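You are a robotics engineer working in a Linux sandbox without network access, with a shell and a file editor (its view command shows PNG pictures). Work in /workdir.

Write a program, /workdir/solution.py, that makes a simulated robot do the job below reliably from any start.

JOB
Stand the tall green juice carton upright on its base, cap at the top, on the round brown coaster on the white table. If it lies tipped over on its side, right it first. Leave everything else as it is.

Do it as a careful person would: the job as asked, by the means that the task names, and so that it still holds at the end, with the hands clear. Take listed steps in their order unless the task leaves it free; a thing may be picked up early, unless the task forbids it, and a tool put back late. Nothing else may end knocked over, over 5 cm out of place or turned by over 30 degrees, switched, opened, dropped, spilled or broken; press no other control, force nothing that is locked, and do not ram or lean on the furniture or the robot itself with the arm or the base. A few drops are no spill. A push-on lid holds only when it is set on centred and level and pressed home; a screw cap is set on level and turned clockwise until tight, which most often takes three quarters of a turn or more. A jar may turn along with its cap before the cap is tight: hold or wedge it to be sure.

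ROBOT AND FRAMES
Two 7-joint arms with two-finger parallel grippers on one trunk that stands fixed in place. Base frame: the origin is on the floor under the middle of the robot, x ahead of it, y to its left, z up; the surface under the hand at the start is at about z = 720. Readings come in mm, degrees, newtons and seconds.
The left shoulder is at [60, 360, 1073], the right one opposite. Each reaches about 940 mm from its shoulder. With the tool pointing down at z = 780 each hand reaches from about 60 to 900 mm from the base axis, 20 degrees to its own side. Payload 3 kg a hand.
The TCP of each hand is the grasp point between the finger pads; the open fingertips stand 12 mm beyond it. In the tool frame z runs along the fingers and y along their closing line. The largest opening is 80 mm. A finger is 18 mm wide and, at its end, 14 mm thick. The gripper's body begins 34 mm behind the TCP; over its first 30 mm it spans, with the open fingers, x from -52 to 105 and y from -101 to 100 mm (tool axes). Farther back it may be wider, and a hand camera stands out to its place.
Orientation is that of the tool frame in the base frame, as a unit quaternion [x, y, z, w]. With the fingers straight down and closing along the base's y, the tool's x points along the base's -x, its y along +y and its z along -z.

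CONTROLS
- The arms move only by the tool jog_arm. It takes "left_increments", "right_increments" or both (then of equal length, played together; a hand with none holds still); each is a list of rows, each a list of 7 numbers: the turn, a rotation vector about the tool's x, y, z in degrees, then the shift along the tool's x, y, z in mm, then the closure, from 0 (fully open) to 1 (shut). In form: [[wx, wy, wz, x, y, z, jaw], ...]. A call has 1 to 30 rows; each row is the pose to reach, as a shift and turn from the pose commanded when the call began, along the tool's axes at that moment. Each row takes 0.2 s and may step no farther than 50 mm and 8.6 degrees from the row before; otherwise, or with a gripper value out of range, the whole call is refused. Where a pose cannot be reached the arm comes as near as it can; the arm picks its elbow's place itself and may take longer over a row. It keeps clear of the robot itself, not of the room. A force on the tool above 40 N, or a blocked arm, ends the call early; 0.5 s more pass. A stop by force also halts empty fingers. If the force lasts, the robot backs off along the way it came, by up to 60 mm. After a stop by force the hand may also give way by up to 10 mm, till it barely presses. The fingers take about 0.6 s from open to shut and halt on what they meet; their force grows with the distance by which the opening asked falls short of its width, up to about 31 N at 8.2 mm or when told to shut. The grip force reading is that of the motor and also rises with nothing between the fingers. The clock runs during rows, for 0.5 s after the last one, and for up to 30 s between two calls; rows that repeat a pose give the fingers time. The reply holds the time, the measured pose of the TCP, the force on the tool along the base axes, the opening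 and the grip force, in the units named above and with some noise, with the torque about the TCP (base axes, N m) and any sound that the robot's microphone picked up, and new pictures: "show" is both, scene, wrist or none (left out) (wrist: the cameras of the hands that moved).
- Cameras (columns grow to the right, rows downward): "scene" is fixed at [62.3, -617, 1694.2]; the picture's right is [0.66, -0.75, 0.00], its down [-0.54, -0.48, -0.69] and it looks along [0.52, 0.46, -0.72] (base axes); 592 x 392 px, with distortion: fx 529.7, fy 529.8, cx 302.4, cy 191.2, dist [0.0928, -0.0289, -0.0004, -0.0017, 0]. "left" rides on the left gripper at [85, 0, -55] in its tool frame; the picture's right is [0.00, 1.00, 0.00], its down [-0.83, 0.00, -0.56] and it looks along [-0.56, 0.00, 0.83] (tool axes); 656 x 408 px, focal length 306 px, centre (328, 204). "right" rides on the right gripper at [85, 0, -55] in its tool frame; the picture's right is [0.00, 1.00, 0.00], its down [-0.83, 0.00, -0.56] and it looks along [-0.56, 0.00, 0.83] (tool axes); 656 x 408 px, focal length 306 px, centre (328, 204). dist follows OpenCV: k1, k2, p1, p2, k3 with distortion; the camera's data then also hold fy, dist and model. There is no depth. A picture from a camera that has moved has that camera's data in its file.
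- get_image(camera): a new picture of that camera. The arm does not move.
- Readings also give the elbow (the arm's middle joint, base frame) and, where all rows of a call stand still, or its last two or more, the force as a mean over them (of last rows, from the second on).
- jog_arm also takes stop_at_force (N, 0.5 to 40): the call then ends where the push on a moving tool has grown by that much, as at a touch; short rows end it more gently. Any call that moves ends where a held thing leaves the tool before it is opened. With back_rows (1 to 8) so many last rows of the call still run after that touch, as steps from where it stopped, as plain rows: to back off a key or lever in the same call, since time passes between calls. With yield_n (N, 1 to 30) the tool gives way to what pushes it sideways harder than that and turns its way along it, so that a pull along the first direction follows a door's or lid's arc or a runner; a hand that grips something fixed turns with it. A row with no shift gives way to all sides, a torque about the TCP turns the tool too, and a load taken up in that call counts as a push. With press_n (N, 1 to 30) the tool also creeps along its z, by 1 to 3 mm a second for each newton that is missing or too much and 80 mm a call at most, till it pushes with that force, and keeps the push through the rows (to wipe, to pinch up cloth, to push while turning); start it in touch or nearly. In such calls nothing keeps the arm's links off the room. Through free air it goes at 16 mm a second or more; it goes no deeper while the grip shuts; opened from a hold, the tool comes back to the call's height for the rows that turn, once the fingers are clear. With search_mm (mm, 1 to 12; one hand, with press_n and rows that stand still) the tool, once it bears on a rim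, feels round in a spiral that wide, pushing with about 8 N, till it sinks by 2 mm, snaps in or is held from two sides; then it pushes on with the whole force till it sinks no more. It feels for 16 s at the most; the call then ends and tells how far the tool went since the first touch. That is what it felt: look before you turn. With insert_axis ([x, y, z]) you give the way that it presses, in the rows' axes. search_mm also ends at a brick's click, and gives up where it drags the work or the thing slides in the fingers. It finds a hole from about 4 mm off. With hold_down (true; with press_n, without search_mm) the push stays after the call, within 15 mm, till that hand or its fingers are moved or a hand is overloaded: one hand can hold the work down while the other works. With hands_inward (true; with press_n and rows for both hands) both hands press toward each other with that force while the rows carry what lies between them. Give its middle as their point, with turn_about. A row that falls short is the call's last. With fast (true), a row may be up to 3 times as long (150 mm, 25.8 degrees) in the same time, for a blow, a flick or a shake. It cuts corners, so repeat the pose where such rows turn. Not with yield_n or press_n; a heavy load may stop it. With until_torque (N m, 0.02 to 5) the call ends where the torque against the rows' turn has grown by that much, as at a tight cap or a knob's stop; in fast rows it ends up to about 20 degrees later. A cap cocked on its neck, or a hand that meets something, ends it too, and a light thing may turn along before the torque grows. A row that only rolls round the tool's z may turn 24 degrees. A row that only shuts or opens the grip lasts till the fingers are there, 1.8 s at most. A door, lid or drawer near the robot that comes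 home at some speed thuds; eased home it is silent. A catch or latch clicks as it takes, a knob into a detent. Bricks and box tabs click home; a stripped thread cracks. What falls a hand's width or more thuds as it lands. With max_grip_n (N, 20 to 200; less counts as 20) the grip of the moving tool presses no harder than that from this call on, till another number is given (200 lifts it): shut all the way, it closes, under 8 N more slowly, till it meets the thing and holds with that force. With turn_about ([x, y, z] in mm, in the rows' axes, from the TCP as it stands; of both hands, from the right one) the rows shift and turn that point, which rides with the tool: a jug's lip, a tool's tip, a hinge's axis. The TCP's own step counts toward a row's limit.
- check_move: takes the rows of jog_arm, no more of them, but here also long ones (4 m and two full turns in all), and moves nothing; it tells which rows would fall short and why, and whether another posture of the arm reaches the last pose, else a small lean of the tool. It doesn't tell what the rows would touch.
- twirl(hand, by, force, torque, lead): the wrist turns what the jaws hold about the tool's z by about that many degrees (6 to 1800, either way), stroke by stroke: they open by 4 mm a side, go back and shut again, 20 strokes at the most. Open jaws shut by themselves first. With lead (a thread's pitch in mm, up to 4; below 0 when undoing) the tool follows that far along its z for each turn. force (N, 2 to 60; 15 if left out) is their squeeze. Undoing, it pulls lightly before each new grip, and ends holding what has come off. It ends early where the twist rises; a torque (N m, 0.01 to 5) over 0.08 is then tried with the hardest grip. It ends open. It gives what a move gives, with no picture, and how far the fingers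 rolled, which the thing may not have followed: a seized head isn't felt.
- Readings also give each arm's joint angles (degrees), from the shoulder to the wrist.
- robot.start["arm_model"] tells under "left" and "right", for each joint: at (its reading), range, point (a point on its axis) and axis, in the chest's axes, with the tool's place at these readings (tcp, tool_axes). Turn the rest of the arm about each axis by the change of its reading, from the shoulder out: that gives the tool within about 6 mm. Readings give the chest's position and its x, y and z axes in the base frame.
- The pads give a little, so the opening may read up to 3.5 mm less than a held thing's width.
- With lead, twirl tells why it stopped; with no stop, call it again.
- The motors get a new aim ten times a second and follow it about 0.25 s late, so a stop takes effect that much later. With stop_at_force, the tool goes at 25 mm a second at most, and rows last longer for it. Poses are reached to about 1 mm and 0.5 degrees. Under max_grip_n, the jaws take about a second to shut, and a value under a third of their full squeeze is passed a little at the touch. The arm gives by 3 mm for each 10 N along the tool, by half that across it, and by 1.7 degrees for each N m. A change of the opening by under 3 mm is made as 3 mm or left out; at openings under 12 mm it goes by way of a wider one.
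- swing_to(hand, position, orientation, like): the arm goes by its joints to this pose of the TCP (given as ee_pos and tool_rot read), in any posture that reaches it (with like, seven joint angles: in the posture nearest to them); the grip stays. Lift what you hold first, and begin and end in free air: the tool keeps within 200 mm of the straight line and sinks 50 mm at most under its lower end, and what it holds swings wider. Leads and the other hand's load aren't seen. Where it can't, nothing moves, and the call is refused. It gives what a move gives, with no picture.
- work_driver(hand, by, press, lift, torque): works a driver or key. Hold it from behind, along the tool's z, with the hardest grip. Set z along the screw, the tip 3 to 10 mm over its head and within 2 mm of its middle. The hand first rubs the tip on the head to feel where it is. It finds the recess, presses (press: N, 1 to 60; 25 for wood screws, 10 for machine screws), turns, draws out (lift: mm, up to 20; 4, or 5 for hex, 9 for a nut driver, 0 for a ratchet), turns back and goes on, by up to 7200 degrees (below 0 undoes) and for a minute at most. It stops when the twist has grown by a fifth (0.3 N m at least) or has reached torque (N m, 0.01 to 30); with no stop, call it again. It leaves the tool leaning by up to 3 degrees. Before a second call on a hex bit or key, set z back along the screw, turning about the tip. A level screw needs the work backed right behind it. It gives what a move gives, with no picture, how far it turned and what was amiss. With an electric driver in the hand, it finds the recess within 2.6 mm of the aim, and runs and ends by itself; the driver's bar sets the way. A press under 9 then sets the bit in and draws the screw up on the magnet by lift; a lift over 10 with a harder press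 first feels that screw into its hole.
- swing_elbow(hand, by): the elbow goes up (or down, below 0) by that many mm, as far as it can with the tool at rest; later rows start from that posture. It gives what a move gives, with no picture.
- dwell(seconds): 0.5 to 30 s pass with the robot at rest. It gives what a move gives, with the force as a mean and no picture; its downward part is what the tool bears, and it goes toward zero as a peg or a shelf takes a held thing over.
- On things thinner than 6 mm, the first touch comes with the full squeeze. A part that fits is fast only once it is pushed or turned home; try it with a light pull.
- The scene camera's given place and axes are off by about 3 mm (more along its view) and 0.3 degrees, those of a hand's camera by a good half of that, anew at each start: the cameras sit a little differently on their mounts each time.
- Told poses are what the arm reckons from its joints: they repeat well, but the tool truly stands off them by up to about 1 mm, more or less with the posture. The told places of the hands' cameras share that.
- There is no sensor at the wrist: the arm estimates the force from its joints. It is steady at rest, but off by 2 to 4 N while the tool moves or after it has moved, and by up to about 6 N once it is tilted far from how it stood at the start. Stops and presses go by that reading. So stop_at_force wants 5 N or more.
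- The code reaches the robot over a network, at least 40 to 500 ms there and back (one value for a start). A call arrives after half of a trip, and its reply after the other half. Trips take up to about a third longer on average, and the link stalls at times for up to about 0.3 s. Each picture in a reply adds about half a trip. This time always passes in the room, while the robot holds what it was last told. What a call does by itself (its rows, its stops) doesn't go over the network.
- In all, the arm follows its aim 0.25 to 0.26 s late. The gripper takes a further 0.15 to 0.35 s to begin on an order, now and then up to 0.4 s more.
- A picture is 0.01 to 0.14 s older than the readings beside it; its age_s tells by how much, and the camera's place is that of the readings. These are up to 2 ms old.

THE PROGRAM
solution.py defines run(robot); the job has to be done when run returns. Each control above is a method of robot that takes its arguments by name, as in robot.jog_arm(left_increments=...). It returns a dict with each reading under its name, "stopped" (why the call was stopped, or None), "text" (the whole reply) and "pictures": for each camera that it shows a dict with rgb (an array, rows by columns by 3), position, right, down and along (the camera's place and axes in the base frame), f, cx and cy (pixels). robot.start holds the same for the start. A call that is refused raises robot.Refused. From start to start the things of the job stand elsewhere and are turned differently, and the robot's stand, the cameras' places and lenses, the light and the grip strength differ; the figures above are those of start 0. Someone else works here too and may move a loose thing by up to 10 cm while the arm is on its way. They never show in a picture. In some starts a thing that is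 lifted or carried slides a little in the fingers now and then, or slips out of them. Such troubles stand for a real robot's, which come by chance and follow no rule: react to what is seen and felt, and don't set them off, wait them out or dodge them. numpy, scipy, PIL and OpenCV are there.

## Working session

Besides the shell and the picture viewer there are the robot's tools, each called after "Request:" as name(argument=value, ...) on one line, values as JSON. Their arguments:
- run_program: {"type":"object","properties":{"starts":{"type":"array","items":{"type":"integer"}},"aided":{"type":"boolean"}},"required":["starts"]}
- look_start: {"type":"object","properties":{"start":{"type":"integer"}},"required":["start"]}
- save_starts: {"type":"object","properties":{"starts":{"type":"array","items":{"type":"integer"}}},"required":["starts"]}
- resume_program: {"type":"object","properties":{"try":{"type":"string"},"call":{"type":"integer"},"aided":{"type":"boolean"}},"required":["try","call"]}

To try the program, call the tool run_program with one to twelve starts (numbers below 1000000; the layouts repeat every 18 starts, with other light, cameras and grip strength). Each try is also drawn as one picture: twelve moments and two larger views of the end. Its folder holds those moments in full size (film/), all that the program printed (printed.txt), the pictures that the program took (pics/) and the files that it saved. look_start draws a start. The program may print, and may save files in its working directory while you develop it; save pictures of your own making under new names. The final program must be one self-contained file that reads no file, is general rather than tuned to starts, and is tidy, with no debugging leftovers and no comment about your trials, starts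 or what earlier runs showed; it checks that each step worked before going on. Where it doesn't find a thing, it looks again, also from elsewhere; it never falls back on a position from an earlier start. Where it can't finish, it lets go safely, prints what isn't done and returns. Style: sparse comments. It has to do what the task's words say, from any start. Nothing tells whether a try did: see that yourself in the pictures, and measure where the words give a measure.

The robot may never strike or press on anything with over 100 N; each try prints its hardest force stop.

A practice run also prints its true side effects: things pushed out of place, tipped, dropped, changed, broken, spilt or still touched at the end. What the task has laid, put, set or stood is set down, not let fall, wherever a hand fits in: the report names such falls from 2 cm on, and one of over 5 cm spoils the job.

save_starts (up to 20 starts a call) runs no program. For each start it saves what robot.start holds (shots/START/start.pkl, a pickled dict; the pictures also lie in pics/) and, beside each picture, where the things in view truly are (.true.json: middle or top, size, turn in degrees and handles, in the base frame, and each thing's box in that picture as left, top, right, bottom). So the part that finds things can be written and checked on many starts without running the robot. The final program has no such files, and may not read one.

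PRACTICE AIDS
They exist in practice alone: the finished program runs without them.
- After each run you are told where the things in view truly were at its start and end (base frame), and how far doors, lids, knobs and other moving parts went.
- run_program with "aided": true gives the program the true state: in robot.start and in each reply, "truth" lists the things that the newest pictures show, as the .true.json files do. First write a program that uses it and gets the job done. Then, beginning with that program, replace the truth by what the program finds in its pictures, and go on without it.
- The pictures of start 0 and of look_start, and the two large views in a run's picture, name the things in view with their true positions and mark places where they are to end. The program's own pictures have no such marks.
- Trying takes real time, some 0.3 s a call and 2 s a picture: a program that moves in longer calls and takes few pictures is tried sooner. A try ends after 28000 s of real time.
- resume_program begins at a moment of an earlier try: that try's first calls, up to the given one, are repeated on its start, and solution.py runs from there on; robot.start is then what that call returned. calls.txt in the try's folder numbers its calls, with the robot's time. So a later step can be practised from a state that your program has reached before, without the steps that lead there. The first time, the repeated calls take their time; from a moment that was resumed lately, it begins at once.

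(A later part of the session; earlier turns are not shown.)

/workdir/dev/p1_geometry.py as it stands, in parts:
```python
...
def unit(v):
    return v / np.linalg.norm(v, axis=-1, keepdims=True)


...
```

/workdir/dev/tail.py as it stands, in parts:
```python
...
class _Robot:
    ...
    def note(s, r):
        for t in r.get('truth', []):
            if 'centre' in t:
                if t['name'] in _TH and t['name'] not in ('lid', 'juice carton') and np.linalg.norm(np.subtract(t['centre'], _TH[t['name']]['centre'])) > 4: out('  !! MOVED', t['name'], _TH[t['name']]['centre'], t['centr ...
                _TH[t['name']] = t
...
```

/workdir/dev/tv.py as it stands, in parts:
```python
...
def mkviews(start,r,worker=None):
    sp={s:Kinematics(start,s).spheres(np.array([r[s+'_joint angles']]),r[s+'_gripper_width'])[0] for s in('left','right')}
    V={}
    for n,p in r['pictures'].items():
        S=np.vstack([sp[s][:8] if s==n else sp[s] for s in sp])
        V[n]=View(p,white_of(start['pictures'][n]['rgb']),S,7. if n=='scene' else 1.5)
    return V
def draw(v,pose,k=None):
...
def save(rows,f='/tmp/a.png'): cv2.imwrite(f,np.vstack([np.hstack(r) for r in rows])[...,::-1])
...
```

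```bash
cd /workdir/runs; cat 007_start6/txt.txt | cut -c1-210; grep -v '^  #' 007_start9/txt.txt | cut -c1-170; grep check 007_start9/txt.txt 007_start0/txt.txt| cut -c1-260
```

```text
  !! MOVED short bendy straw [770.0, -284.0, 723.0] [770.0, -262.0, 723.0]
  !! MOVED short bendy straw [770.0, -262.0, 723.0] [770.0, -240.0, 723.0]
  !! MOVED short bendy straw [770.0, -240.0, 723.0] [770.0, -284.0, 723.0]
  !! MOVED short bendy straw [770.0, -284.0, 723.0] [770.0, -262.0, 723.0]
  !! MOVED short bendy straw [770.0, -262.0, 723.0] [770.0, -240.0, 723.0]
SURVEY [757.8 -70.1 754.9] [  -1. -100.    1.] (128, 9) ERR [-2.2 -2.6  0.9] 0.9 true [760.  -67.5 754. ] [   0. -100.    0.] coaster [ 522. -104.] [522.0, -102.0, 723.0]
  !! MOVED short bendy straw [770.0, -240.0, 723.0] [770.0, -284.0, 723.0]
  !! MOVED short bendy straw [770.0, -284.0, 723.0] [770.0, -262.0, 723.0]
  !! MOVED short bendy straw [770.0, -262.0, 723.0] [770.0, -240.0, 723.0]
  #2 t10 l jog_a19 [ 565.  114. 1105.] q [ 16  -1   9 116   6  62 -59] w 80.0 F [0.3, -2.9, -0.2] 
  !! MOVED short bendy straw [770.0, -240.0, 723.0] [770.0, -284.0, 723.0]
  !! MOVED short bendy straw [770.0, -284.0, 723.0] [770.0, -262.0, 723.0]
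  !! MOVED short bendy straw [770.0, -262.0, 723.0] [770.0, -240.0, 723.0]
  #3 check: every row is in reach
PLAN right d5.0 s14.5 lean10.0 cam -1.0 cost 1.3 [565.3 -79. ] head -91.0 104.0
  !! MOVED short bendy straw [770.0, -240.0, 723.0] [770.0, -262.0, 723.0]
  !! MOVED short bendy straw [770.0, -262.0, 723.0] [770.0, -284.0, 723.0]
  !! MOVED tumbler [760.0, 115.0, 766.0] [926.0, -290.0, 766.0]
  !! MOVED tumbler [926.0, -290.0, 766.0] [931.0, -390.0, 766.0]
  #4 t15 r jog_a18 [758. -83. 901.] q [ 20  46   0  76  11  56 104] w 80.0 F [-0.9, 1.2, -1.5] 
  !! MOVED short bendy straw [770.0, -284.0, 723.0] [770.0, -240.0, 723.0]
  !! MOVED tumbler [931.0, -390.0, 766.0] [760.0, 115.0, 766.0]
  !! MOVED short bendy straw [770.0, -240.0, 723.0] [770.0, -262.0, 723.0]
  !! MOVED short bendy straw [770.0, -262.0, 723.0] [770.0, -284.0, 723.0]
  !! MOVED tumbler [760.0, 115.0, 766.0] [926.0, -290.0, 766.0]
  !! MOVED tumbler [926.0, -290.0, 766.0] [931.0, -390.0, 766.0]
TRACK [757.9 -67.1 755.6] roll [1.1 0.3 0. ] (84, 4) off 0.6 ERR [-2.1  0.4  1.6] 0.4 true [760.  -67.5 754. ] [   0. -100.    0.]
  !! MOVED short bendy straw [770.0, -284.0, 723.0] [770.0, -240.0, 723.0]
  !! MOVED short bendy straw [770.0, -240.0, 723.0] [770.0, -262.0, 723.0]
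  !! MOVED tumbler [931.0, -390.0, 766.0] [760.0, 115.0, 766.0]
  !! MOVED short bendy straw [770.0, -262.0, 723.0] [770.0, -284.0, 723.0]
  !! MOVED tumbler [760.0, 115.0, 766.0] [926.0, -290.0, 766.0]
  !! MOVED tumbler [926.0, -290.0, 766.0] [931.0, -390.0, 766.0]
  #6 t20 r jog_a7 [760. -81. 815.] q [ 20  54   0  74  12  50 103] w 80.0 F [1.6, 0.8, -0.1] 
  !! MOVED short bendy straw [770.0, -284.0, 723.0] [770.0, -240.0, 723.0]
  !! MOVED short bendy straw [770.0, -240.0, 723.0] [770.0, -262.0, 723.0]
  !! MOVED tumbler [931.0, -390.0, 766.0] [760.0, 115.0, 766.0]
  !! MOVED short bendy straw [770.0, -262.0, 723.0] [770.0, -284.0, 723.0]
  !! MOVED tumbler [760.0, 115.0, 766.0] [926.0, -290.0, 766.0]
  !! MOVED tumbler [926.0, -290.0, 766.0] [931.0, -390.0, 766.0]
TRACK [758.  -66.5 754.6] roll [ 2.3 -0.5  0. ] (57, 6) off 0.6 ERR [-2.   1.   0.6] 0.5 true [760.  -67.5 754. ] [   0. -100.    0.]
  !! MOVED short bendy straw [770.0, -284.0, 723.0] [770.0, -240.0, 723.0]
  !! MOVED short bendy straw [770.0, -240.0, 723.0] [770.0, -262.0, 723.0]
  !! MOVED tumbler [931.0, -390.0, 766.0] [760.0, 115.0, 766.0]
  !! MOVED short bendy straw [770.0, -262.0, 723.0] [770.0, -284.0, 723.0]
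  !! MOVED tumbler [760.0, 115.0, 766.0] [926.0, -290.0, 766.0]
  !! MOVED tumbler [926.0, -290.0, 766.0] [931.0, -390.0, 766.0]
  #8 t23 r jog_a11 [758. -81. 759.] q [ 19  61   1  70  13  48 102] w 80.0 F [0.3, -1.5, 0.1] 
  !! MOVED short bendy straw [770.0, -284.0, 723.0] [770.0, -240.0, 723.0]
  !! MOVED short bendy straw [770.0, -240.0, 723.0] [770.0, -262.0, 723.0]
  !! MOVED tumbler [931.0, -390.0, 766.0] [760.0, 115.0, 766.0]
  !! MOVED short bendy straw [770.0, -262.0, 723.0] [770.0, -284.0, 723.0]
  !! MOVED tumbler [760.0, 115.0, 766.0] [926.0, -290.0, 766.0]
  !! MOVED tumbler [926.0, -290.0, 766.0] [931.0, -390.0, 766.0]
TRACK [758.8 -67.  753.2] roll [ 2.1 -0.7  0. ] (40, 2) off 0.6 ERR [-1.2  0.5 -0.8] 0.7 true [760.  -67.5 754. ] [   0. -100.    0.]
  !! MOVED short bendy straw [770.0, -284.0, 723.0] [770.0, -240.0, 723.0]
  !! MOVED short bendy straw [770.0, -240.0, 723.0] [770.0, -262.0, 723.0]
  !! MOVED tumbler [931.0, -390.0, 766.0] [760.0, 115.0, 766.0]
  !! MOVED short bendy straw [770.0, -262.0, 723.0] [770.0, -284.0, 723.0]
  !! MOVED tumbler [760.0, 115.0, 766.0] [926.0, -290.0, 766.0]
  !! MOVED tumbler [926.0, -290.0, 766.0] [931.0, -390.0, 766.0]
  #10 t27 r jog_a4 [758. -81. 760.] q [ 19  61   1  70  13  49 101] w 66.7 F [0.2, -1.3, 0.2] 
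  !! MOVED short bendy straw [770.0, -284.0, 723.0] [770.0, -240.0, 723.0]
  !! MOVED short bendy straw [770.0, -240.0, 723.0] [770.0, -262.0, 723.0]
  !! MOVED tumbler [931.0, -390.0, 766.0] [760.0, 115.0, 766.0]
  !! MOVED short bendy straw [770.0, -262.0, 723.0] [770.0, -284.0, 723.0]
  !! MOVED tumbler [760.0, 115.0, 766.0] [926.0, -290.0, 766.0]
  !! MOVED tumbler [926.0, -290.0, 766.0] [931.0, -390.0, 766.0]
  #11 t28 r jog_a5 [758. -81. 789.] q [ 19  57   1  72  13  50 102] w 65.9 F [0.4, -0.6, -10.6] 
  !! MOVED short bendy straw [770.0, -284.0, 723.0] [770.0, -240.0, 723.0]
  !! MOVED short bendy straw [770.0, -240.0, 723.0] [770.0, -262.0, 723.0]
  !! MOVED tumbler [931.0, -390.0, 766.0] [760.0, 115.0, 766.0]
  !! MOVED short bendy straw [770.0, -262.0, 723.0] [770.0, -284.0, 723.0]
  !! MOVED tumbler [760.0, 115.0, 766.0] [926.0, -290.0, 766.0]
  !! MOVED tumbler [926.0, -290.0, 766.0] [931.0, -390.0, 766.0]
HOLD [758. -66. -91.   0.  30.] d10.2 s12.7 lean9.1 (36, 3) True [ 520. -100.] ERR [-0.5 -0.4 -3.7] 0.7 true [758.  -67.5 783.1] [   0. -100.   -1.]
  !! MOVED short bendy straw [770.0, -284.0, 723.0] [770.0, -240.0, 723.0]
  !! MOVED short bendy straw [770.0, -240.0, 723.0] [770.0, -262.0, 723.0]
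  !! MOVED tumbler [931.0, -390.0, 766.0] [760.0, 115.0, 766.0]
  !! MOVED short bendy straw [770.0, -262.0, 723.0] [770.0, -284.0, 723.0]
  !! MOVED tumbler [760.0, 115.0, 766.0] [926.0, -290.0, 766.0]
  !! MOVED tumbler [926.0, -290.0, 766.0] [931.0, -390.0, 766.0]
  #13 t32 r jog_a9 [662. -86. 795.] q [ 23  41   1 103  15  33 102] w 65.9 F [1.1, 0.6, -8.7] 
  !! MOVED short bendy straw [770.0, -284.0, 723.0] [770.0, -240.0, 723.0]
  !! MOVED short bendy straw [770.0, -240.0, 723.0] [770.0, -262.0, 723.0]
  !! MOVED tumbler [931.0, -390.0, 766.0] [760.0, 115.0, 766.0]
  !! MOVED short bendy straw [770.0, -262.0, 723.0] [770.0, -284.0, 723.0]
  !! MOVED tumbler [760.0, 115.0, 766.0] [926.0, -290.0, 766.0]
  !! MOVED tumbler [926.0, -290.0, 766.0] [931.0, -390.0, 766.0]
HOLD [662. -73. -91.   0.  30.] d17.2 s13.1 lean9.9 (34, 7) True [ 520. -100.] ERR [-0.7 -0.2 -3.5] 0.3 true [662.1 -72.5 780.9] [  -2. -100.    2.]
  !! MOVED short bendy straw [770.0, -284.0, 723.0] [770.0, -240.0, 723.0]
  !! MOVED short bendy straw [770.0, -240.0, 723.0] [770.0, -262.0, 723.0]
  !! MOVED tumbler [931.0, -390.0, 766.0] [760.0, 115.0, 766.0]
  !! MOVED short bendy straw [770.0, -262.0, 723.0] [770.0, -284.0, 723.0]
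  !! MOVED tumbler [760.0, 115.0, 766.0] [926.0, -290.0, 766.0]
  !! MOVED tumbler [926.0, -290.0, 766.0] [931.0, -390.0, 766.0]
  #15 t34 r jog_a9 [622. -89. 802.] q [ 23  35   2 113  16  29 101] w 56.6 F [3.9, 0.2, -0.9] stopped in row 5 (right hand): the held thing left the tool; the commanded pose is now the measured one
  !! MOVED short bendy straw [770.0, -284.0, 723.0] [770.0, -240.0, 723.0]
  !! MOVED short bendy straw [770.0, -240.0, 723.0] [770.0, -262.0, 723.0]
  !! MOVED tumbler [931.0, -390.0, 766.0] [760.0, 115.0, 766.0]
  !! MOVED short bendy straw [770.0, -262.0, 723.0] [770.0, -284.0, 723.0]
  !! MOVED tumbler [760.0, 115.0, 766.0] [926.0, -290.0, 766.0]
  !! MOVED tumbler [926.0, -290.0, 766.0] [931.0, -390.0, 766.0]
  #16 t36 r jog_a4 [661. -86. 802.] q [ 22  40   1 104  15  34 101] w 21.4 F [0.1, -0.4, -0.2] 
  !! MOVED short bendy straw [770.0, -284.0, 723.0] [770.0, -240.0, 723.0]
  !! MOVED short bendy straw [770.0, -240.0, 723.0] [770.0, -262.0, 723.0]
  !! MOVED tumbler [931.0, -390.0, 766.0] [760.0, 115.0, 766.0]
  !! MOVED short bendy straw [770.0, -262.0, 723.0] [770.0, -284.0, 723.0]
  !! MOVED tumbler [760.0, 115.0, 766.0] [926.0, -290.0, 766.0]
  !! MOVED tumbler [926.0, -290.0, 766.0] [931.0, -390.0, 766.0]
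  #17 t38 r jog_a30 [662. -86. 801.] q [ 22  40   1 103  15  34 101] w 0.0 F [1.0, -0.2, 1.3] stopped in row 5 (right hand): the force on the tool changed by as much as was asked; the commanded pose now lies on
  !! MOVED short bendy straw [770.0, -284.0, 723.0] [770.0, -240.0, 723.0]
  !! MOVED short bendy straw [770.0, -240.0, 723.0] [770.0, -262.0, 723.0]
  !! MOVED short bendy straw [770.0, -262.0, 723.0] [770.0, -284.0, 723.0]
  !! MOVED tumbler [931.0, -390.0, 766.0] [760.0, 115.0, 766.0]
  !! MOVED tumbler [760.0, 115.0, 766.0] [926.0, -290.0, 766.0]
  !! MOVED tumbler [926.0, -290.0, 766.0] [931.0, -390.0, 766.0]
  #18 t40 r jog_a8 [ 661. -103.  894.] q [ 22  29  -1 106  14  42 102] w 0.0 F [0.5, -0.3, -1.7] 
  !! MOVED short bendy straw [770.0, -284.0, 723.0] [770.0, -240.0, 723.0]
  !! MOVED short bendy straw [770.0, -240.0, 723.0] [770.0, -262.0, 723.0]
  !! MOVED short bendy straw [770.0, -262.0, 723.0] [770.0, -284.0, 723.0]
  !! MOVED tumbler [931.0, -390.0, 766.0] [760.0, 115.0, 766.0]
  !! MOVED tumbler [760.0, 115.0, 766.0] [926.0, -290.0, 766.0]
  #19 t41 r jog_a3 [ 662. -108.  994.] q [ 22  20  -2 104  12  53 104] w 0.0 F [1.5, 1.1, 0.0] 
  !! MOVED short bendy straw [770.0, -284.0, 723.0] [770.0, -240.0, 723.0]
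  !! MOVED short bendy straw [770.0, -240.0, 723.0] [770.0, -262.0, 723.0]
  !! MOVED short bendy straw [770.0, -262.0, 723.0] [770.0, -284.0, 723.0]
  !! MOVED tumbler [926.0, -290.0, 766.0] [760.0, 115.0, 766.0]
  !! MOVED tumbler [760.0, 115.0, 766.0] [926.0, -290.0, 766.0]
  #20 t43 r jog_a4 [ 662. -108.  994.] q [ 22  20  -2 104  12  53 104] w 79.6 F [0.4, -0.4, -0.2] 
  !! MOVED tumbler [926.0, -290.0, 766.0] [760.0, 115.0, 766.0]
  !! MOVED short bendy straw [770.0, -284.0, 723.0] [770.0, -262.0, 723.0]
  !! MOVED short bendy straw [770.0, -262.0, 723.0] [770.0, -240.0, 723.0]
  #21 t48 r jog_a23 [ 541. -294. 1090.] q [ 14 -12  -6 129  -2  63   9] w 79.6 F [2.4, 2.8, -0.7] 
  !! MOVED short bendy straw [770.0, -240.0, 723.0] [770.0, -284.0, 723.0]
  !! MOVED short bendy straw [770.0, -284.0, 723.0] [770.0, -262.0, 723.0]
  !! MOVED short bendy straw [770.0, -262.0, 723.0] [770.0, -240.0, 723.0]
SURVEY [655.8 -75.  754.4] [  -1. -100.    0.] (145, 27) ERR [-1.2 -2.5  0.4] 0.7 true [657.  -72.5 754. ] [   0. -100.    0.] coaster [ 520. -102.] [522.0, -102.0, 723.0]
  #23 t56 r jog_a16 [ 529. -299. 1105.] q [ 23 -16 -16 131   2  62 -74] w 79.6 F [2.1, 0.4, 1.1] 
  #24 check: every row is in reach
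PLAN left d5.0 s14.5 lean10.0 cam -1.0 cost 0.3 [545.  -58.7] head -91.0 -106.0
  !! MOVED short bendy straw [770.0, -240.0, 723.0] [770.0, -262.0, 723.0]
  !! MOVED short bendy straw [770.0, -262.0, 723.0] [770.0, -284.0, 723.0]
  !! MOVED tumbler [760.0, 115.0, 766.0] [926.0, -290.0, 766.0]
  !! MOVED tumbler [926.0, -290.0, 766.0] [931.0, -390.0, 766.0]
  #25 t59 l jog_a9 [658. -89. 900.] q [ 33  53   9  63 -15  72 -46] w 80.0 F [1.5, -2.5, 1.1] 
  !! MOVED short bendy straw [770.0, -284.0, 723.0] [770.0, -240.0, 723.0]
  !! MOVED short bendy straw [770.0, -240.0, 723.0] [770.0, -262.0, 723.0]
  !! MOVED tumbler [931.0, -390.0, 766.0] [760.0, 115.0, 766.0]
  !! MOVED short bendy straw [770.0, -262.0, 723.0] [770.0, -284.0, 723.0]
  !! MOVED tumbler [760.0, 115.0, 766.0] [926.0, -290.0, 766.0]
  !! MOVED tumbler [926.0, -290.0, 766.0] [931.0, -390.0, 766.0]
TRACK [657.7 -76.  755.3] roll [-0.3 -1.2  0. ] (75, 14) off 1.5 ERR [ 0.7 -3.5  1.3] 1.3 true [657.  -72.5 754. ] [   0. -100.    0.]
  !! MOVED short bendy straw [770.0, -284.0, 723.0] [770.0, -240.0, 723.0]
  !! MOVED short bendy straw [770.0, -240.0, 723.0] [770.0, -262.0, 723.0]
  !! MOVED tumbler [931.0, -390.0, 766.0] [760.0, 115.0, 766.0]
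  !! MOVED short bendy straw [770.0, -262.0, 723.0] [770.0, -284.0, 723.0]
  !! MOVED tumbler [760.0, 115.0, 766.0] [926.0, -290.0, 766.0]
  !! MOVED tumbler [926.0, -290.0, 766.0] [931.0, -390.0, 766.0]
  #27 t64 l jog_a7 [656. -91. 815.] q [ 34  60   8  61 -17  67 -44] w 80.0 F [-1.3, -0.1, 0.9] 
  !! MOVED short bendy straw [770.0, -284.0, 723.0] [770.0, -240.0, 723.0]
  !! MOVED short bendy straw [770.0, -240.0, 723.0] [770.0, -262.0, 723.0]
  !! MOVED tumbler [931.0, -390.0, 766.0] [760.0, 115.0, 766.0]
  !! MOVED short bendy straw [770.0, -262.0, 723.0] [770.0, -284.0, 723.0]
  !! MOVED tumbler [760.0, 115.0, 766.0] [926.0, -290.0, 766.0]
  !! MOVED tumbler [926.0, -290.0, 766.0] [931.0, -390.0, 766.0]
TRACK [657.3 -78.7 755. ] roll [-0.1 -0.8  0. ] (50, 10) off 1.5 ERR [ 0.3 -6.2  1. ] 0.9 true [657.  -72.5 754. ] [   0. -100.    0.]
  !! MOVED short bendy straw [770.0, -284.0, 723.0] [770.0, -240.0, 723.0]
  !! MOVED short bendy straw [770.0, -240.0, 723.0] [770.0, -262.0, 723.0]
  !! MOVED short bendy straw [770.0, -262.0, 723.0] [770.0, -284.0, 723.0]
  !! MOVED tumbler [931.0, -390.0, 766.0] [760.0, 115.0, 766.0]
  !! MOVED tumbler [760.0, 115.0, 766.0] [926.0, -290.0, 766.0]
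  !! MOVED tumbler [926.0, -290.0, 766.0] [931.0, -390.0, 766.0]
  #29 t68 l jog_a11 [658. -94. 759.] q [ 35  68   8  56 -18  64 -44] w 80.0 F [0.7, -1.4, -0.1] 
  !! MOVED short bendy straw [770.0, -284.0, 723.0] [770.0, -240.0, 723.0]
  !! MOVED short bendy straw [770.0, -240.0, 723.0] [770.0, -262.0, 723.0]
  !! MOVED short bendy straw [770.0, -262.0, 723.0] [770.0, -284.0, 723.0]
  !! MOVED tumbler [931.0, -390.0, 766.0] [760.0, 115.0, 766.0]
  !! MOVED tumbler [760.0, 115.0, 766.0] [926.0, -290.0, 766.0]
  !! MOVED tumbler [926.0, -290.0, 766.0] [931.0, -390.0, 766.0]
TRACK [657.2 -78.6 753.8] roll [ 0.4 -0.5  0. ] (29, 12) off 1.5 ERR [ 0.2 -6.1 -0.2] 0.5 true [657.  -72.5 754. ] [   0. -100.    0.]
  !! MOVED short bendy straw [770.0, -284.0, 723.0] [770.0, -240.0, 723.0]
  !! MOVED short bendy straw [770.0, -240.0, 723.0] [770.0, -262.0, 723.0]
  !! MOVED short bendy straw [770.0, -262.0, 723.0] [770.0, -284.0, 723.0]
  !! MOVED tumbler [931.0, -390.0, 766.0] [760.0, 115.0, 766.0]
  !! MOVED tumbler [760.0, 115.0, 766.0] [926.0, -290.0, 766.0]
  !! MOVED tumbler [926.0, -290.0, 766.0] [931.0, -390.0, 766.0]
  #31 t71 l jog_a4 [657. -94. 760.] q [ 35  67   8  57 -17  64 -44] w 65.9 F [-0.5, -0.8, -1.5] 
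  !! MOVED short bendy straw [770.0, -284.0, 723.0] [770.0, -240.0, 723.0]
  !! MOVED short bendy straw [770.0, -240.0, 723.0] [770.0, -262.0, 723.0]
  !! MOVED short bendy straw [770.0, -262.0, 723.0] [770.0, -284.0, 723.0]
  !! MOVED tumbler [931.0, -390.0, 766.0] [760.0, 115.0, 766.0]
  !! MOVED tumbler [760.0, 115.0, 766.0] [926.0, -290.0, 766.0]
  !! MOVED tumbler [926.0, -290.0, 766.0] [931.0, -390.0, 766.0]
< truncated lines 195-333 >
...-176.5  759.8] [   0. -100.    3.]
  !! MOVED short bendy straw [770.0, -384.0, 723.0] [770.0, -340.0, 723.0]
  !! MOVED short bendy straw [770.0, -340.0, 723.0] [770.0, -362.0, 723.0]
  !! MOVED tumbler [1030.0, -513.0, 766.0] [760.0, 15.0, 766.0]
  !! MOVED short bendy straw [770.0, -362.0, 723.0] [770.0, -384.0, 723.0]
  !! MOVED tumbler [760.0, 15.0, 766.0] [1030.0, -513.0, 766.0]
  !! MOVED short bendy straw [770.0, -384.0, 723.0] [770.0, -340.0, 723.0]
  !! MOVED short bendy straw [770.0, -340.0, 723.0] [770.0, -362.0, 723.0]
  !! MOVED tumbler [1030.0, -513.0, 766.0] [760.0, 15.0, 766.0]
  !! MOVED short bendy straw [770.0, -362.0, 723.0] [770.0, -384.0, 723.0]
  !! MOVED tumbler [760.0, 15.0, 766.0] [1030.0, -513.0, 766.0]
TRACK [ 768.5 -175.4  760. ] roll [5.5 1.8 0. ] (58, 16) off 0.2 ERR [0.5 1.1 0.2] 0.3 true [ 768.  -176.5  759.8] [   0. -100.    3.]
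  !! MOVED short bendy straw [770.0, -384.0, 723.0] [770.0, -340.0, 723.0]
  !! MOVED short bendy straw [770.0, -340.0, 723.0] [770.0, -362.0, 723.0]
  !! MOVED short bendy straw [770.0, -362.0, 723.0] [770.0, -384.0, 723.0]
  !! MOVED tumbler [1030.0, -513.0, 766.0] [760.0, 15.0, 766.0]
  !! MOVED tumbler [760.0, 15.0, 766.0] [1030.0, -513.0, 766.0]
  !! MOVED short bendy straw [770.0, -384.0, 723.0] [770.0, -340.0, 723.0]
  !! MOVED short bendy straw [770.0, -340.0, 723.0] [770.0, -362.0, 723.0]
  !! MOVED short bendy straw [770.0, -362.0, 723.0] [770.0, -384.0, 723.0]
  !! MOVED tumbler [1030.0, -513.0, 766.0] [760.0, 15.0, 766.0]
  !! MOVED tumbler [760.0, 15.0, 766.0] [1030.0, -513.0, 766.0]
TRACK [ 768.4 -175.3  759.8] roll [5.4 1.5 0. ] (33, 9) off 0.2 ERR [0.4 1.3 0. ] 0.2 true [ 768.  -176.5  759.8] [   0. -100.    3.]
  !! MOVED short bendy straw [770.0, -384.0, 723.0] [770.0, -340.0, 723.0]
  !! MOVED short bendy straw [770.0, -340.0, 723.0] [770.0, -362.0, 723.0]
  !! MOVED short bendy straw [770.0, -362.0, 723.0] [770.0, -384.0, 723.0]
  !! MOVED tumbler [1030.0, -513.0, 766.0] [760.0, 15.0, 766.0]
  !! MOVED tumbler [760.0, 15.0, 766.0] [1030.0, -513.0, 766.0]
  !! MOVED short bendy straw [770.0, -384.0, 723.0] [770.0, -340.0, 723.0]
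  !! MOVED short bendy straw [770.0, -340.0, 723.0] [770.0, -362.0, 723.0]
  !! MOVED short bendy straw [770.0, -362.0, 723.0] [770.0, -384.0, 723.0]
  !! MOVED tumbler [1030.0, -513.0, 766.0] [760.0, 15.0, 766.0]
  !! MOVED tumbler [760.0, 15.0, 766.0] [1030.0, -513.0, 766.0]
  !! MOVED short bendy straw [770.0, -384.0, 723.0] [770.0, -340.0, 723.0]
  !! MOVED short bendy straw [770.0, -340.0, 723.0] [770.0, -362.0, 723.0]
  !! MOVED short bendy straw [770.0, -362.0, 723.0] [770.0, -384.0, 723.0]
  !! MOVED tumbler [1030.0, -513.0, 766.0] [760.0, 15.0, 766.0]
  !! MOVED tumbler [760.0, 15.0, 766.0] [1030.0, -513.0, 766.0]
HOLD [ 768. -175.  -89.    0.   30.] d5.5 s13.7 lean-0.7 (33, 8) True [ 722. -208.] ERR [ 0.2  0.3 -0.7] 0.5 true [ 768.  -176.5  788.7] [   0. -100.    3.]
  !! MOVED short bendy straw [770.0, -384.0, 723.0] [770.0, -340.0, 723.0]
  !! MOVED short bendy straw [770.0, -340.0, 723.0] [770.0, -362.0, 723.0]
  !! MOVED tumbler [1030.0, -513.0, 766.0] [760.0, 15.0, 766.0]
  !! MOVED short bendy straw [770.0, -362.0, 723.0] [770.0, -384.0, 723.0]
  !! MOVED short bendy straw [770.0, -384.0, 723.0] [770.0, -340.0, 723.0]
  !! MOVED short bendy straw [770.0, -340.0, 723.0] [770.0, -362.0, 723.0]
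  !! MOVED short bendy straw [770.0, -362.0, 723.0] [770.0, -384.0, 723.0]
HOLD [ 703. -167.  -89.    0.   30.] d5.6 s13.2 lean-0.3 (46, 0) False [ 722. -208.] ERR [-0.   0.1 -1.3] 0.2 true [ 702.9 -167.5  786. ] [   2. -100.    0.]
  !! MOVED short bendy straw [770.0, -384.0, 723.0] [770.0, -340.0, 723.0]
  !! MOVED short bendy straw [770.0, -340.0, 723.0] [770.0, -362.0, 723.0]
  !! MOVED short bendy straw [770.0, -362.0, 723.0] [770.0, -384.0, 723.0]
  !! MOVED short bendy straw [770.0, -384.0, 723.0] [770.0, -340.0, 723.0]
  !! MOVED short bendy straw [770.0, -340.0, 723.0] [770.0, -362.0, 723.0]
  !! MOVED short bendy straw [770.0, -362.0, 723.0] [770.0, -384.0, 723.0]
HOLD [ 637. -158.  -89.    0.   30.] d5.2 s14.1 lean-0.7 (31, 7) True [ 722. -206.] ERR [-0.2  1.7 -0.2] 0.5 true [ 637.9 -158.5  786. ] [   1. -100.    0.]
  !! MOVED short bendy straw [770.0, -384.0, 723.0] [770.0, -340.0, 723.0]
  !! MOVED short bendy straw [770.0, -340.0, 723.0] [770.0, -362.0, 723.0]
  !! MOVED short bendy straw [770.0, -362.0, 723.0] [770.0, -384.0, 723.0]
  !! MOVED short bendy straw [770.0, -384.0, 723.0] [770.0, -340.0, 723.0]
  !! MOVED short bendy straw [770.0, -340.0, 723.0] [770.0, -362.0, 723.0]
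  !! MOVED short bendy straw [770.0, -362.0, 723.0] [770.0, -384.0, 723.0]
HOLD [ 637. -158.  -44.    0.   30.] d5.7 s13.3 lean-0.2 (38, 7) True [ 722. -208.] ERR [ 0.  -0.3 -1.3] 0.3 true [ 637.6 -158.8  784.9] [ 72. -69.   1.]
  !! MOVED short bendy straw [770.0, -384.0, 723.0] [770.0, -340.0, 723.0]
  !! MOVED short bendy straw [770.0, -340.0, 723.0] [770.0, -362.0, 723.0]
  !! MOVED short bendy straw [770.0, -362.0, 723.0] [770.0, -384.0, 723.0]
  !! MOVED short bendy straw [770.0, -384.0, 723.0] [770.0, -340.0, 723.0]
  !! MOVED short bendy straw [770.0, -340.0, 723.0] [770.0, -362.0, 723.0]
  !! MOVED short bendy straw [770.0, -362.0, 723.0] [770.0, -384.0, 723.0]
HOLD [ 637. -158.  -44.   30.   30.] d4.6 s13.2 lean-0.3 (39, 4) True [ 722. -208.] ERR [-0.5  0.1  0.1] 0.5 true [ 637.4 -157.5  835.2] [ 62. -60.  51.]
  !! MOVED short bendy straw [770.0, -384.0, 723.0] [770.0, -340.0, 723.0]
  !! MOVED short bendy straw [770.0, -340.0, 723.0] [770.0, -362.0, 723.0]
  !! MOVED short bendy straw [770.0, -362.0, 723.0] [770.0, -384.0, 723.0]
  !! MOVED short bendy straw [770.0, -384.0, 723.0] [770.0, -340.0, 723.0]
  !! MOVED short bendy straw [770.0, -340.0, 723.0] [770.0, -362.0, 723.0]
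  !! MOVED short bendy straw [770.0, -362.0, 723.0] [770.0, -384.0, 723.0]
HOLD [ 637. -158.  -44.   60.   30.] d3.1 s10.3 lean-1.0 (36, 12) True [ 722. -208.] ERR [ 0.2 -0.1  3.5] 1.1 true [ 637.3 -157.4  861.5] [ 36. -35.  87.]
  !! MOVED short bendy straw [770.0, -384.0, 723.0] [770.0, -340.0, 723.0]
  !! MOVED short bendy straw [770.0, -340.0, 723.0] [770.0, -362.0, 723.0]
  !! MOVED short bendy straw [770.0, -362.0, 723.0] [770.0, -384.0, 723.0]
  !! MOVED short bendy straw [770.0, -384.0, 723.0] [770.0, -340.0, 723.0]
  !! MOVED short bendy straw [770.0, -340.0, 723.0] [770.0, -362.0, 723.0]
  !! MOVED short bendy straw [770.0, -362.0, 723.0] [770.0, -384.0, 723.0]
HOLD [ 637. -158.  -44.   90.   30.] d3.4 s8.8 lean-0.7 (38, 2) True [ 722. -208.] ERR [-0.5  0.6  4. ] 0.7 true [ 638.1 -159.1  856.5] [ -1.   2. 100.]
  !! MOVED short bendy straw [770.0, -384.0, 723.0] [770.0, -340.0, 723.0]
  !! MOVED short bendy straw [770.0, -340.0, 723.0] [770.0, -362.0, 723.0]
  !! MOVED short bendy straw [770.0, -362.0, 723.0] [770.0, -384.0, 723.0]
  !! MOVED short bendy straw [770.0, -384.0, 723.0] [770.0, -340.0, 723.0]
  !! MOVED short bendy straw [770.0, -340.0, 723.0] [770.0, -362.0, 723.0]
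  !! MOVED short bendy straw [770.0, -362.0, 723.0] [770.0, -384.0, 723.0]
HOLD [ 681. -183.  -44.   90.   30.] d3.9 s9.3 lean-0.3 (33, 3) True [ 722. -208.] ERR [-0.9  0.2  3.1] 0.6 true [ 682.1 -184.1  855.5] [ -2.   1. 100.]
  !! MOVED short bendy straw [770.0, -384.0, 723.0] [770.0, -340.0, 723.0]
  !! MOVED short bendy straw [770.0, -340.0, 723.0] [770.0, -362.0, 723.0]
  !! MOVED short bendy straw [770.0, -362.0, 723.0] [770.0, -384.0, 723.0]
  !! MOVED short bendy straw [770.0, -384.0, 723.0] [770.0, -340.0, 723.0]
  !! MOVED short bendy straw [770.0, -340.0, 723.0] [770.0, -362.0, 723.0]
  !! MOVED short bendy straw [770.0, -362.0, 723.0] [770.0, -384.0, 723.0]
HOLD [ 724. -208.  -44.   90.   30.] d3.8 s9.4 lean-0.6 (30, 7) False [ 722. -208.] ERR [-0.3  0.7  3.6] 0.6 true [ 724.1 -208.1  855.5] [ -1.   1. 100.]
  !! MOVED short bendy straw [770.0, -384.0, 723.0] [770.0, -340.0, 723.0]
  !! MOVED short bendy straw [770.0, -340.0, 723.0] [770.0, -362.0, 723.0]
  !! MOVED short bendy straw [770.0, -362.0, 723.0] [770.0, -384.0, 723.0]
  !! MOVED tumbler [760.0, 15.0, 766.0] [1030.0, -513.0, 766.0]
  !! MOVED short bendy straw [770.0, -384.0, 723.0] [770.0, -340.0, 723.0]
  !! MOVED short bendy straw [770.0, -340.0, 723.0] [770.0, -362.0, 723.0]
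  !! MOVED short bendy straw [770.0, -362.0, 723.0] [770.0, -384.0, 723.0]
  !! MOVED tumbler [1030.0, -513.0, 766.0] [760.0, 15.0, 766.0]
  !! MOVED tumbler [760.0, 15.0, 766.0] [1030.0, -513.0, 766.0]
HOLD [ 722. -208.  -44.   90.   20.] d3.8 s9.6 lean-0.5 (31, 8) False [ 722. -208.] ERR [-0.6  0.8  3.3] 0.9 true [ 723.  -209.1  845.5] [  0.   1. 100.]
  !! MOVED short bendy straw [770.0, -384.0, 723.0] [770.0, -340.0, 723.0]
  !! MOVED short bendy straw [770.0, -340.0, 723.0] [770.0, -362.0, 723.0]
  !! MOVED short bendy straw [770.0, -362.0, 723.0] [770.0, -384.0, 723.0]
  !! MOVED tumbler [1030.0, -513.0, 766.0] [760.0, 15.0, 766.0]
  !! MOVED short bendy straw [770.0, -384.0, 723.0] [770.0, -340.0, 723.0]
  !! MOVED short bendy straw [770.0, -340.0, 723.0] [770.0, -362.0, 723.0]
  !! MOVED short bendy straw [770.0, -362.0, 723.0] [770.0, -384.0, 723.0]
HOLD [ 722. -208.  -44.   90.   20.] d3.5 s9.3 lean-0.5 (31, 3) False [ 722. -208.] ERR [-0.5  0.2  3.7] 0.8 true [ 722.1 -208.1  845.5] [ -1.   1. 100.]
  !! MOVED short bendy straw [770.0, -384.0, 723.0] [770.0, -340.0, 723.0]
  !! MOVED short bendy straw [770.0, -340.0, 723.0] [770.0, -362.0, 723.0]
  !! MOVED short bendy straw [770.0, -362.0, 723.0] [770.0, -384.0, 723.0]
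  !! MOVED short bendy straw [770.0, -384.0, 723.0] [770.0, -340.0, 723.0]
  !! MOVED short bendy straw [770.0, -340.0, 723.0] [770.0, -362.0, 723.0]
  !! MOVED short bendy straw [770.0, -362.0, 723.0] [770.0, -384.0, 723.0]
HOLD [ 722. -208.  -44.   90.   20.] d3.4 s9.4 lean-0.6 (31, 4) False [ 722. -208.] ERR [-0.4  0.1  3.2] 0.4 true [ 722.1 -208.   845.5] [ -1.   0. 100.]
  !! MOVED short bendy straw [770.0, -384.0, 723.0] [770.0, -340.0, 723.0]
  !! MOVED short bendy straw [770.0, -340.0, 723.0] [770.0, -362.0, 723.0]
  !! MOVED short bendy straw [770.0, -362.0, 723.0] [770.0, -384.0, 723.0]
  !! MOVED tumbler [760.0, 15.0, 766.0] [1030.0, -513.0, 766.0]
  !! MOVED short bendy straw [770.0, -384.0, 723.0] [770.0, -340.0, 723.0]
  !! MOVED short bendy straw [770.0, -340.0, 723.0] [770.0, -362.0, 723.0]
  !! MOVED short bendy straw [770.0, -362.0, 723.0] [770.0, -384.0, 723.0]
  !! MOVED tumbler [1030.0, -513.0, 766.0] [760.0, 15.0, 766.0]
HOLD [ 722. -208.  -44.   90.   20.] d4.1 s9.6 lean-0.6 (31, 4) False [ 722. -208.] ERR [-0.6 -0.4  3.9] 0.4 true [ 723.1 -208.   845.5] [ -1.   0. 100.]
  !! MOVED short bendy straw [770.0, -384.0, 723.0] [770.0, -340.0, 723.0]
  !! MOVED short bendy straw [770.0, -340.0, 723.0] [770.0, -362.0, 723.0]
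  !! MOVED short bendy straw [770.0, -362.0, 723.0] [770.0, -384.0, 723.0]
  !! MOVED tumbler [760.0, 15.0, 766.0] [1030.0, -513.0, 766.0]
  !! MOVED short bendy straw [770.0, -384.0, 723.0] [770.0, -340.0, 723.0]
  !! MOVED short bendy straw [770.0, -340.0, 723.0] [770.0, -362.0, 723.0]
  !! MOVED short bendy straw [770.0, -362.0, 723.0] [770.0, -384.0, 723.0]
  !! MOVED tumbler [1030.0, -513.0, 766.0] [760.0, 15.0, 766.0]
  !! MOVED tumbler [760.0, 15.0, 766.0] [1030.0, -513.0, 766.0]
HOLD [ 722. -208.  -44.   90.   20.] d3.9 s9.3 lean-0.7 (31, 5) False [ 722. -208.] ERR [-0.9  0.9  3.4] 1.1 true [ 723.1 -209.1  845.5] [ -1.   2. 100.]
  !! MOVED short bendy straw [770.0, -384.0, 723.0] [770.0, -340.0, 723.0]
  !! MOVED short bendy straw [770.0, -340.0, 723.0] [770.0, -362.0, 723.0]
  !! MOVED short bendy straw [770.0, -362.0, 723.0] [770.0, -384.0, 723.0]
  !! MOVED tumbler [1030.0, -513.0, 766.0] [760.0, 15.0, 766.0]
  !! MOVED short bendy straw [770.0, -384.0, 723.0] [770.0, -340.0, 723.0]
  !! MOVED short bendy straw [770.0, -340.0, 723.0] [770.0, -362.0, 723.0]
  !! MOVED short bendy straw [770.0, -362.0, 723.0] [770.0, -384.0, 723.0]
HOLD [ 722. -208.  -44.   90.   20.] d3.9 s9.5 lean-0.5 (31, 6) False [ 722. -208.] ERR [-0.7  0.2  3.4] 0.8 true [ 722.1 -208.1  845.5] [ -2.   1. 100.]
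  !! MOVED short bendy straw [770.0, -384.0, 723.0] [770.0, -340.0, 723.0]
  !! MOVED short bendy straw [770.0, -340.0, 723.0] [770.0, -362.0, 723.0]
  !! MOVED short bendy straw [770.0, -362.0, 723.0] [770.0, -384.0, 723.0]
  !! MOVED tumbler [760.0, 15.0, 766.0] [1030.0, -513.0, 766.0]
  !! MOVED short bendy straw [770.0, -384.0, 723.0] [770.0, -340.0, 723.0]
  !! MOVED short bendy straw [770.0, -340.0, 723.0] [770.0, -362.0, 723.0]
  !! MOVED short bendy straw [770.0, -362.0, 723.0] [770.0, -384.0, 723.0]
  !! MOVED tumbler [1030.0, -513.0, 766.0] [760.0, 15.0, 766.0]
  !! MOVED tumbler [760.0, 15.0, 766.0] [1030.0, -513.0, 766.0]
  !! MOVED short bendy straw [770.0, -384.0, 723.0] [770.0, -340.0, 723.0]
  !! MOVED short bendy straw [770.0, -340.0, 723.0] [770.0, -362.0, 723.0]
  !! MOVED short bendy straw [770.0, -362.0, 723.0] [770.0, -384.0, 723.0]
  !! MOVED tumbler [1030.0, -513.0, 766.0] [760.0, 15.0, 766.0]
  !! MOVED tumbler [760.0, 15.0, 766.0] [1030.0, -513.0, 766.0]
  !! MOVED short bendy straw [770.0, -384.0, 723.0] [770.0, -340.0, 723.0]
  !! MOVED short bendy straw [770.0, -340.0, 723.0] [770.0, -362.0, 723.0]
  !! MOVED short bendy straw [770.0, -362.0, 723.0] [770.0, -384.0, 723.0]
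  !! MOVED tumbler [1030.0, -513.0, 766.0] [760.0, 15.0, 766.0]
  !! MOVED tumbler [760.0, 15.0, 766.0] [1030.0, -513.0, 766.0]
HOLD [ 722. -208.  -44.   90.   20.] d4.0 s9.1 lean-0.3 (32, 3) False [ 722. -208.] ERR [-0.4  0.2  3.3] 0.3 true [ 723.1 -208.1  835.5] [ -1.   1. 100.]
  !! MOVED short bendy straw [770.0, -384.0, 723.0] [770.0, -340.0, 723.0]
  !! MOVED short bendy straw [770.0, -340.0, 723.0] [770.0, -362.0, 723.0]
  !! MOVED short bendy straw [770.0, -362.0, 723.0] [770.0, -384.0, 723.0]
  !! MOVED tumbler [1030.0, -513.0, 766.0] [760.0, 15.0, 766.0]
  !! MOVED tumbler [760.0, 15.0, 766.0] [1030.0, -513.0, 766.0]
  !! MOVED tumbler [1030.0, -513.0, 766.0] [760.0, 15.0, 766.0]
  !! MOVED short bendy straw [770.0, -384.0, 723.0] [770.0, -340.0, 723.0]
  !! MOVED short bendy straw [770.0, -340.0, 723.0] [770.0, -362.0, 723.0]
  !! MOVED short bendy straw [770.0, -362.0, 723.0] [770.0, -384.0, 723.0]
  !! MOVED short bendy straw [770.0, -384.0, 723.0] [770.0, -340.0, 723.0]
  !! MOVED short bendy straw [770.0, -340.0, 723.0] [770.0, -362.0, 723.0]
  !! MOVED short bendy straw [770.0, -362.0, 723.0] [770.0, -384.0, 723.0]
  !! MOVED short bendy straw [770.0, -384.0, 723.0] [770.0, -340.0, 723.0]
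  !! MOVED short bendy straw [770.0, -340.0, 723.0] [770.0, -362.0, 723.0]
  !! MOVED short bendy straw [770.0, -362.0, 723.0] [770.0, -384.0, 723.0]
SURVEY [ 722.9 -207.   838.5] [ -0.  -0. 100.] (142, 29) ERR [-1.1  2.   4. ] 0.0 true [ 724.  -209.   834.5] [  0.   0. 100.] coaster [ 722. -208.] [723.0, -209.0, 723.0
007_start9/txt.txt:  #3 check: every row is in reach
007_start0/txt.txt:  #3 check: every row is in reach
```

View /workdir/runs/007_start0/film.png

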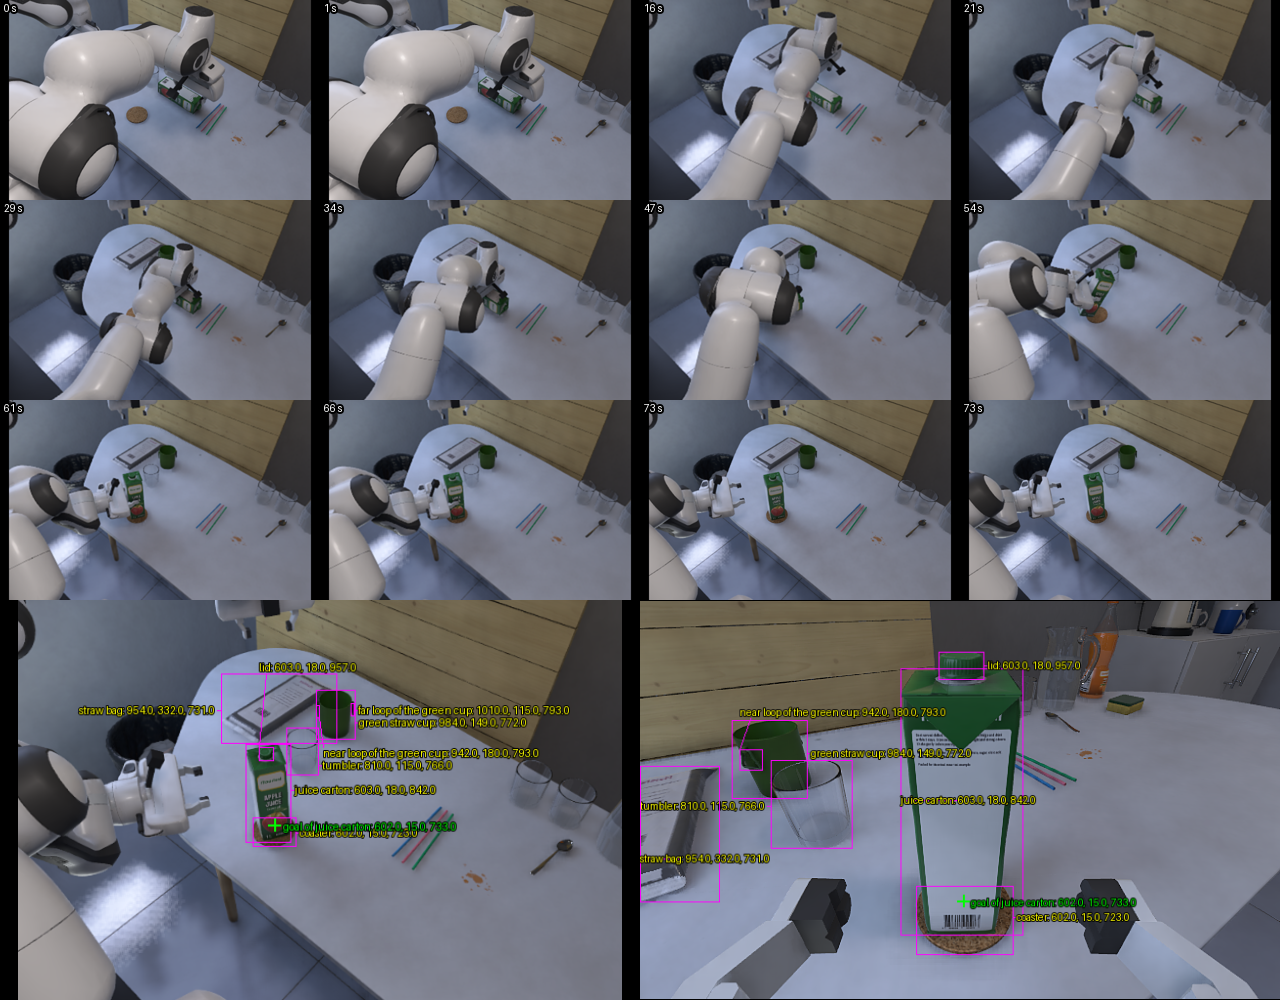

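```bash
cd /workdir/dev; sed -i "s/if t\['name'\] in _TH and t\['name'\] not in ('lid', 'juice carton') and/if t['name'] in _TH and t['name'] == 'coaster' and/" tail.py
cat > tr.py <<'E'
from tv import *
def load(run):
    start,L=pickle.load(open(f'../runs/{run}/log.pkl','rb')); return start,{e[0]:e for e in L}
def views_of(start,e):
    r=e[1]; V=mkviews(start,r)
    for s,o in zip(('left','right'),e[4]): V[s].origin+=o*Rotation.from_quat(r[s+'_tool_rot']).as_matrix()[:,1]
    return V
def truth(e):
    th=e[3]; c=np.array(th['juice carton']['centre']); a=unit(np.array(th['lid']['centre'])-c); return c-7.5*a,a
if __name__=='__main__':
    ims=[]
    for a in sys.argv[1:]:
        run,n,*cams=a.split(':'); start,L=load(run); n=min(L,key=lambda k:abs(k-int(n))); V=views_of(start,L[n])
        print(run,n,list(L))
        ims+=[draw(V[c],None) for c in cams or V]
    while len(ims)%3: ims.append(ims[0]*0)
    save([ims[i:i+3] for i in range(0,len(ims),3)])
E
python3 tr.py 007_start9:36:left 007_start0:28:left 007_start6:52:right; grep -v MOVED ../runs/007_start6/txt.txt | grep -E 'HOLD|SURVEY' | tail -12 | cut -c1-130;  grep -v MOVED ../runs/007_start0/txt.txt | tail -12 | cut -c1-170
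```

```text
007_start9 36 [1, 5, 7, 9, 12, 14, 16, 18, 20, 22, 24, 26, 28, 30, 32, 34, 36, 38, 40, 44, 48]
007_start0 28 [1, 5, 7, 9, 12, 14, 16, 18, 20, 22, 24, 26, 28, 30, 34]
007_start6 53 [1, 5, 7, 9, 12, 14, 22, 26, 28, 30, 33, 35, 37, 39, 41, 43, 45, 47, 49, 53, 57]
SURVEY [655.8 -75.  754.4] [  -1. -100.    0.] (145, 27) ERR [-1.2 -2.5  0.4] 0.7 true [657.  -72.5 754. ] [   0. -100.    0.] coa
HOLD [657. -79. -91.   0.  30.] d8.5 s16.3 lean12.4 (33, 10) True [ 522. -104.] ERR [-0.3 -5.2 -2.1] 1.7 true [658.1 -72.5 782.5] 
HOLD [601. -69. -91.   0.  30.] d8.6 s16.8 lean15.1 (31, 6) True [ 522. -104.] ERR [ 0.3 -4.9 -2.3] 1.2 true [601.1 -63.5 785.5] [
HOLD [545. -59. -91.   0.  30.] d8.4 s16.5 lean15.2 (30, 4) True [ 524. -104.] ERR [-0.4 -5.  -2.9] 1.1 true [545.1 -53.5 787.9] [
HOLD [ 545.  -59. -106.    0.   30.] d8.3 s16.5 lean15.4 (30, 4) False [ 524. -104.] ERR [-1.3 -5.6 -3. ] 0.8 true [546.  -53.8 78
HOLD [ 545.  -59. -106.   30.   30.] d7.9 s19.3 lean15.4 (31, 11) True [ 524. -106.] ERR [-1.3 -3.8 -1.1] 0.4 true [546.8 -51.8 83
HOLD [ 545.  -59. -106.   60.   30.] d6.8 s19.7 lean17.7 (36, 12) True [ 522. -106.] ERR [-1.3 -3.5  0.9] 1.9 true [547.  -55.4 86
HOLD [ 545.  -59. -106.   90.   30.] d6.9 s19.4 lean16.2 (45, 22) True [ 522. -106.] ERR [-0.5 -1.9  2.2] 0.3 true [546.1 -55.8 85
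HOLD [ 520. -102. -106.   90.   30.] d6.6 s18.4 lean15.7 (43, 25) True [ 522. -104.] ERR [-0.2 -2.   3.1] 0.6 true [ 519.9 -100.  
HOLD [ 522. -104. -106.   90.   20.] d7.2 s18.0 lean16.0 (44, 25) True [ 522. -104.] ERR [-0.6 -2.   3.7] 0.1 true [ 522.  -102.1 
HOLD [ 522. -104. -106.   90.   20.] d7.3 s18.6 lean15.6 (42, 24) True [ 522. -104.] ERR [-0.9 -1.8  2.9] 0.3 true [ 523.  -103.1 
SURVEY [ 522.9 -100.5  835.8] [  1.  -1. 100.] (113, 28) ERR [0.9 3.5 1.3] 0.6 true [ 522.  -104.   834.5] [  0.   0. 100.] coaste
  #23 t54 r jog_a9 [602.  13. 874.] q [ 66  38 -23 107 -69  50 -46] w 66.4 F [2.7, 0.1, -7.2] 
HOLD [602.  14. -31.  60.  30.] d5.9 s11.0 lean-1.0 (49, 11) True [602.  18.] ERR [ 1.  -0.   0.2] 1.2 true [600.9  13.8 861.4] [ 42. -24.  87.]
  #25 t58 r jog_a8 [597.  16. 871.] q [ 77  51 -28 102 -80  72 -32] w 66.4 F [4.6, 1.5, -6.7] 
HOLD [602.  14. -31.  90.  30.] d5.3 s4.2 lean-0.3 (47, 22) True [602.  18.] ERR [-0.4  0.9  7.2] 0.7 true [602.1  12.9 858.5] [ -2.   2. 100.]
  #27 t61 r jog_a6 [598.  21. 853.] q [ 76  54 -27 100 -79  72 -31] w 66.4 F [4.4, 1.1, -5.3] 
HOLD [602.  18. -31.  90.  20.] d5.4 s7.5 lean0.1 (55, 17) True [602.  18.] ERR [0.1 0.3 4.6] 0.2 true [602.1  18.  841.5] [ -1.   0. 100.]
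  #29 t65 r jog_a27 [598.  21. 847.] q [ 76  55 -27  99 -79  72 -31] w 66.4 F [4.6, 1.0, -1.0] stopped in row 11 (right hand): the force on the tool changed by as much as
HOLD [602.  18. -31.  90.  20.] d5.4 s8.8 lean-0.0 (54, 19) True [602.  18.] ERR [0.3 0.1 2.9] 0.5 true [602.   18.  835.5] [  0.   0. 100.]
  #31 t68 r jog_a4 [598.  21. 847.] q [ 76  55 -27  99 -79  72 -31] w 80.0 F [4.5, 0.9, 3.2] 
  #32 t71 r jog_a8 [517.  71. 847.] q [ 82  53 -22  99 -73  80 -32] w 80.0 F [5.1, -0.6, 3.1] 
  #33 t72 r jog_a2 [482.  91. 905.] q [ 86  45 -22 103 -72  84 -36] w 80.0 F [5.6, 1.4, 0.9] 
SURVEY [599.2  17.6 837.3] [ -1.  -0. 100.] (168, 17) ERR [-3.8 -0.4  2.8] 0.4 true [603.   18.  834.5] [  0.   0. 100.] coaster [602.  16.] [602.0, 15.0, 723.0]
```

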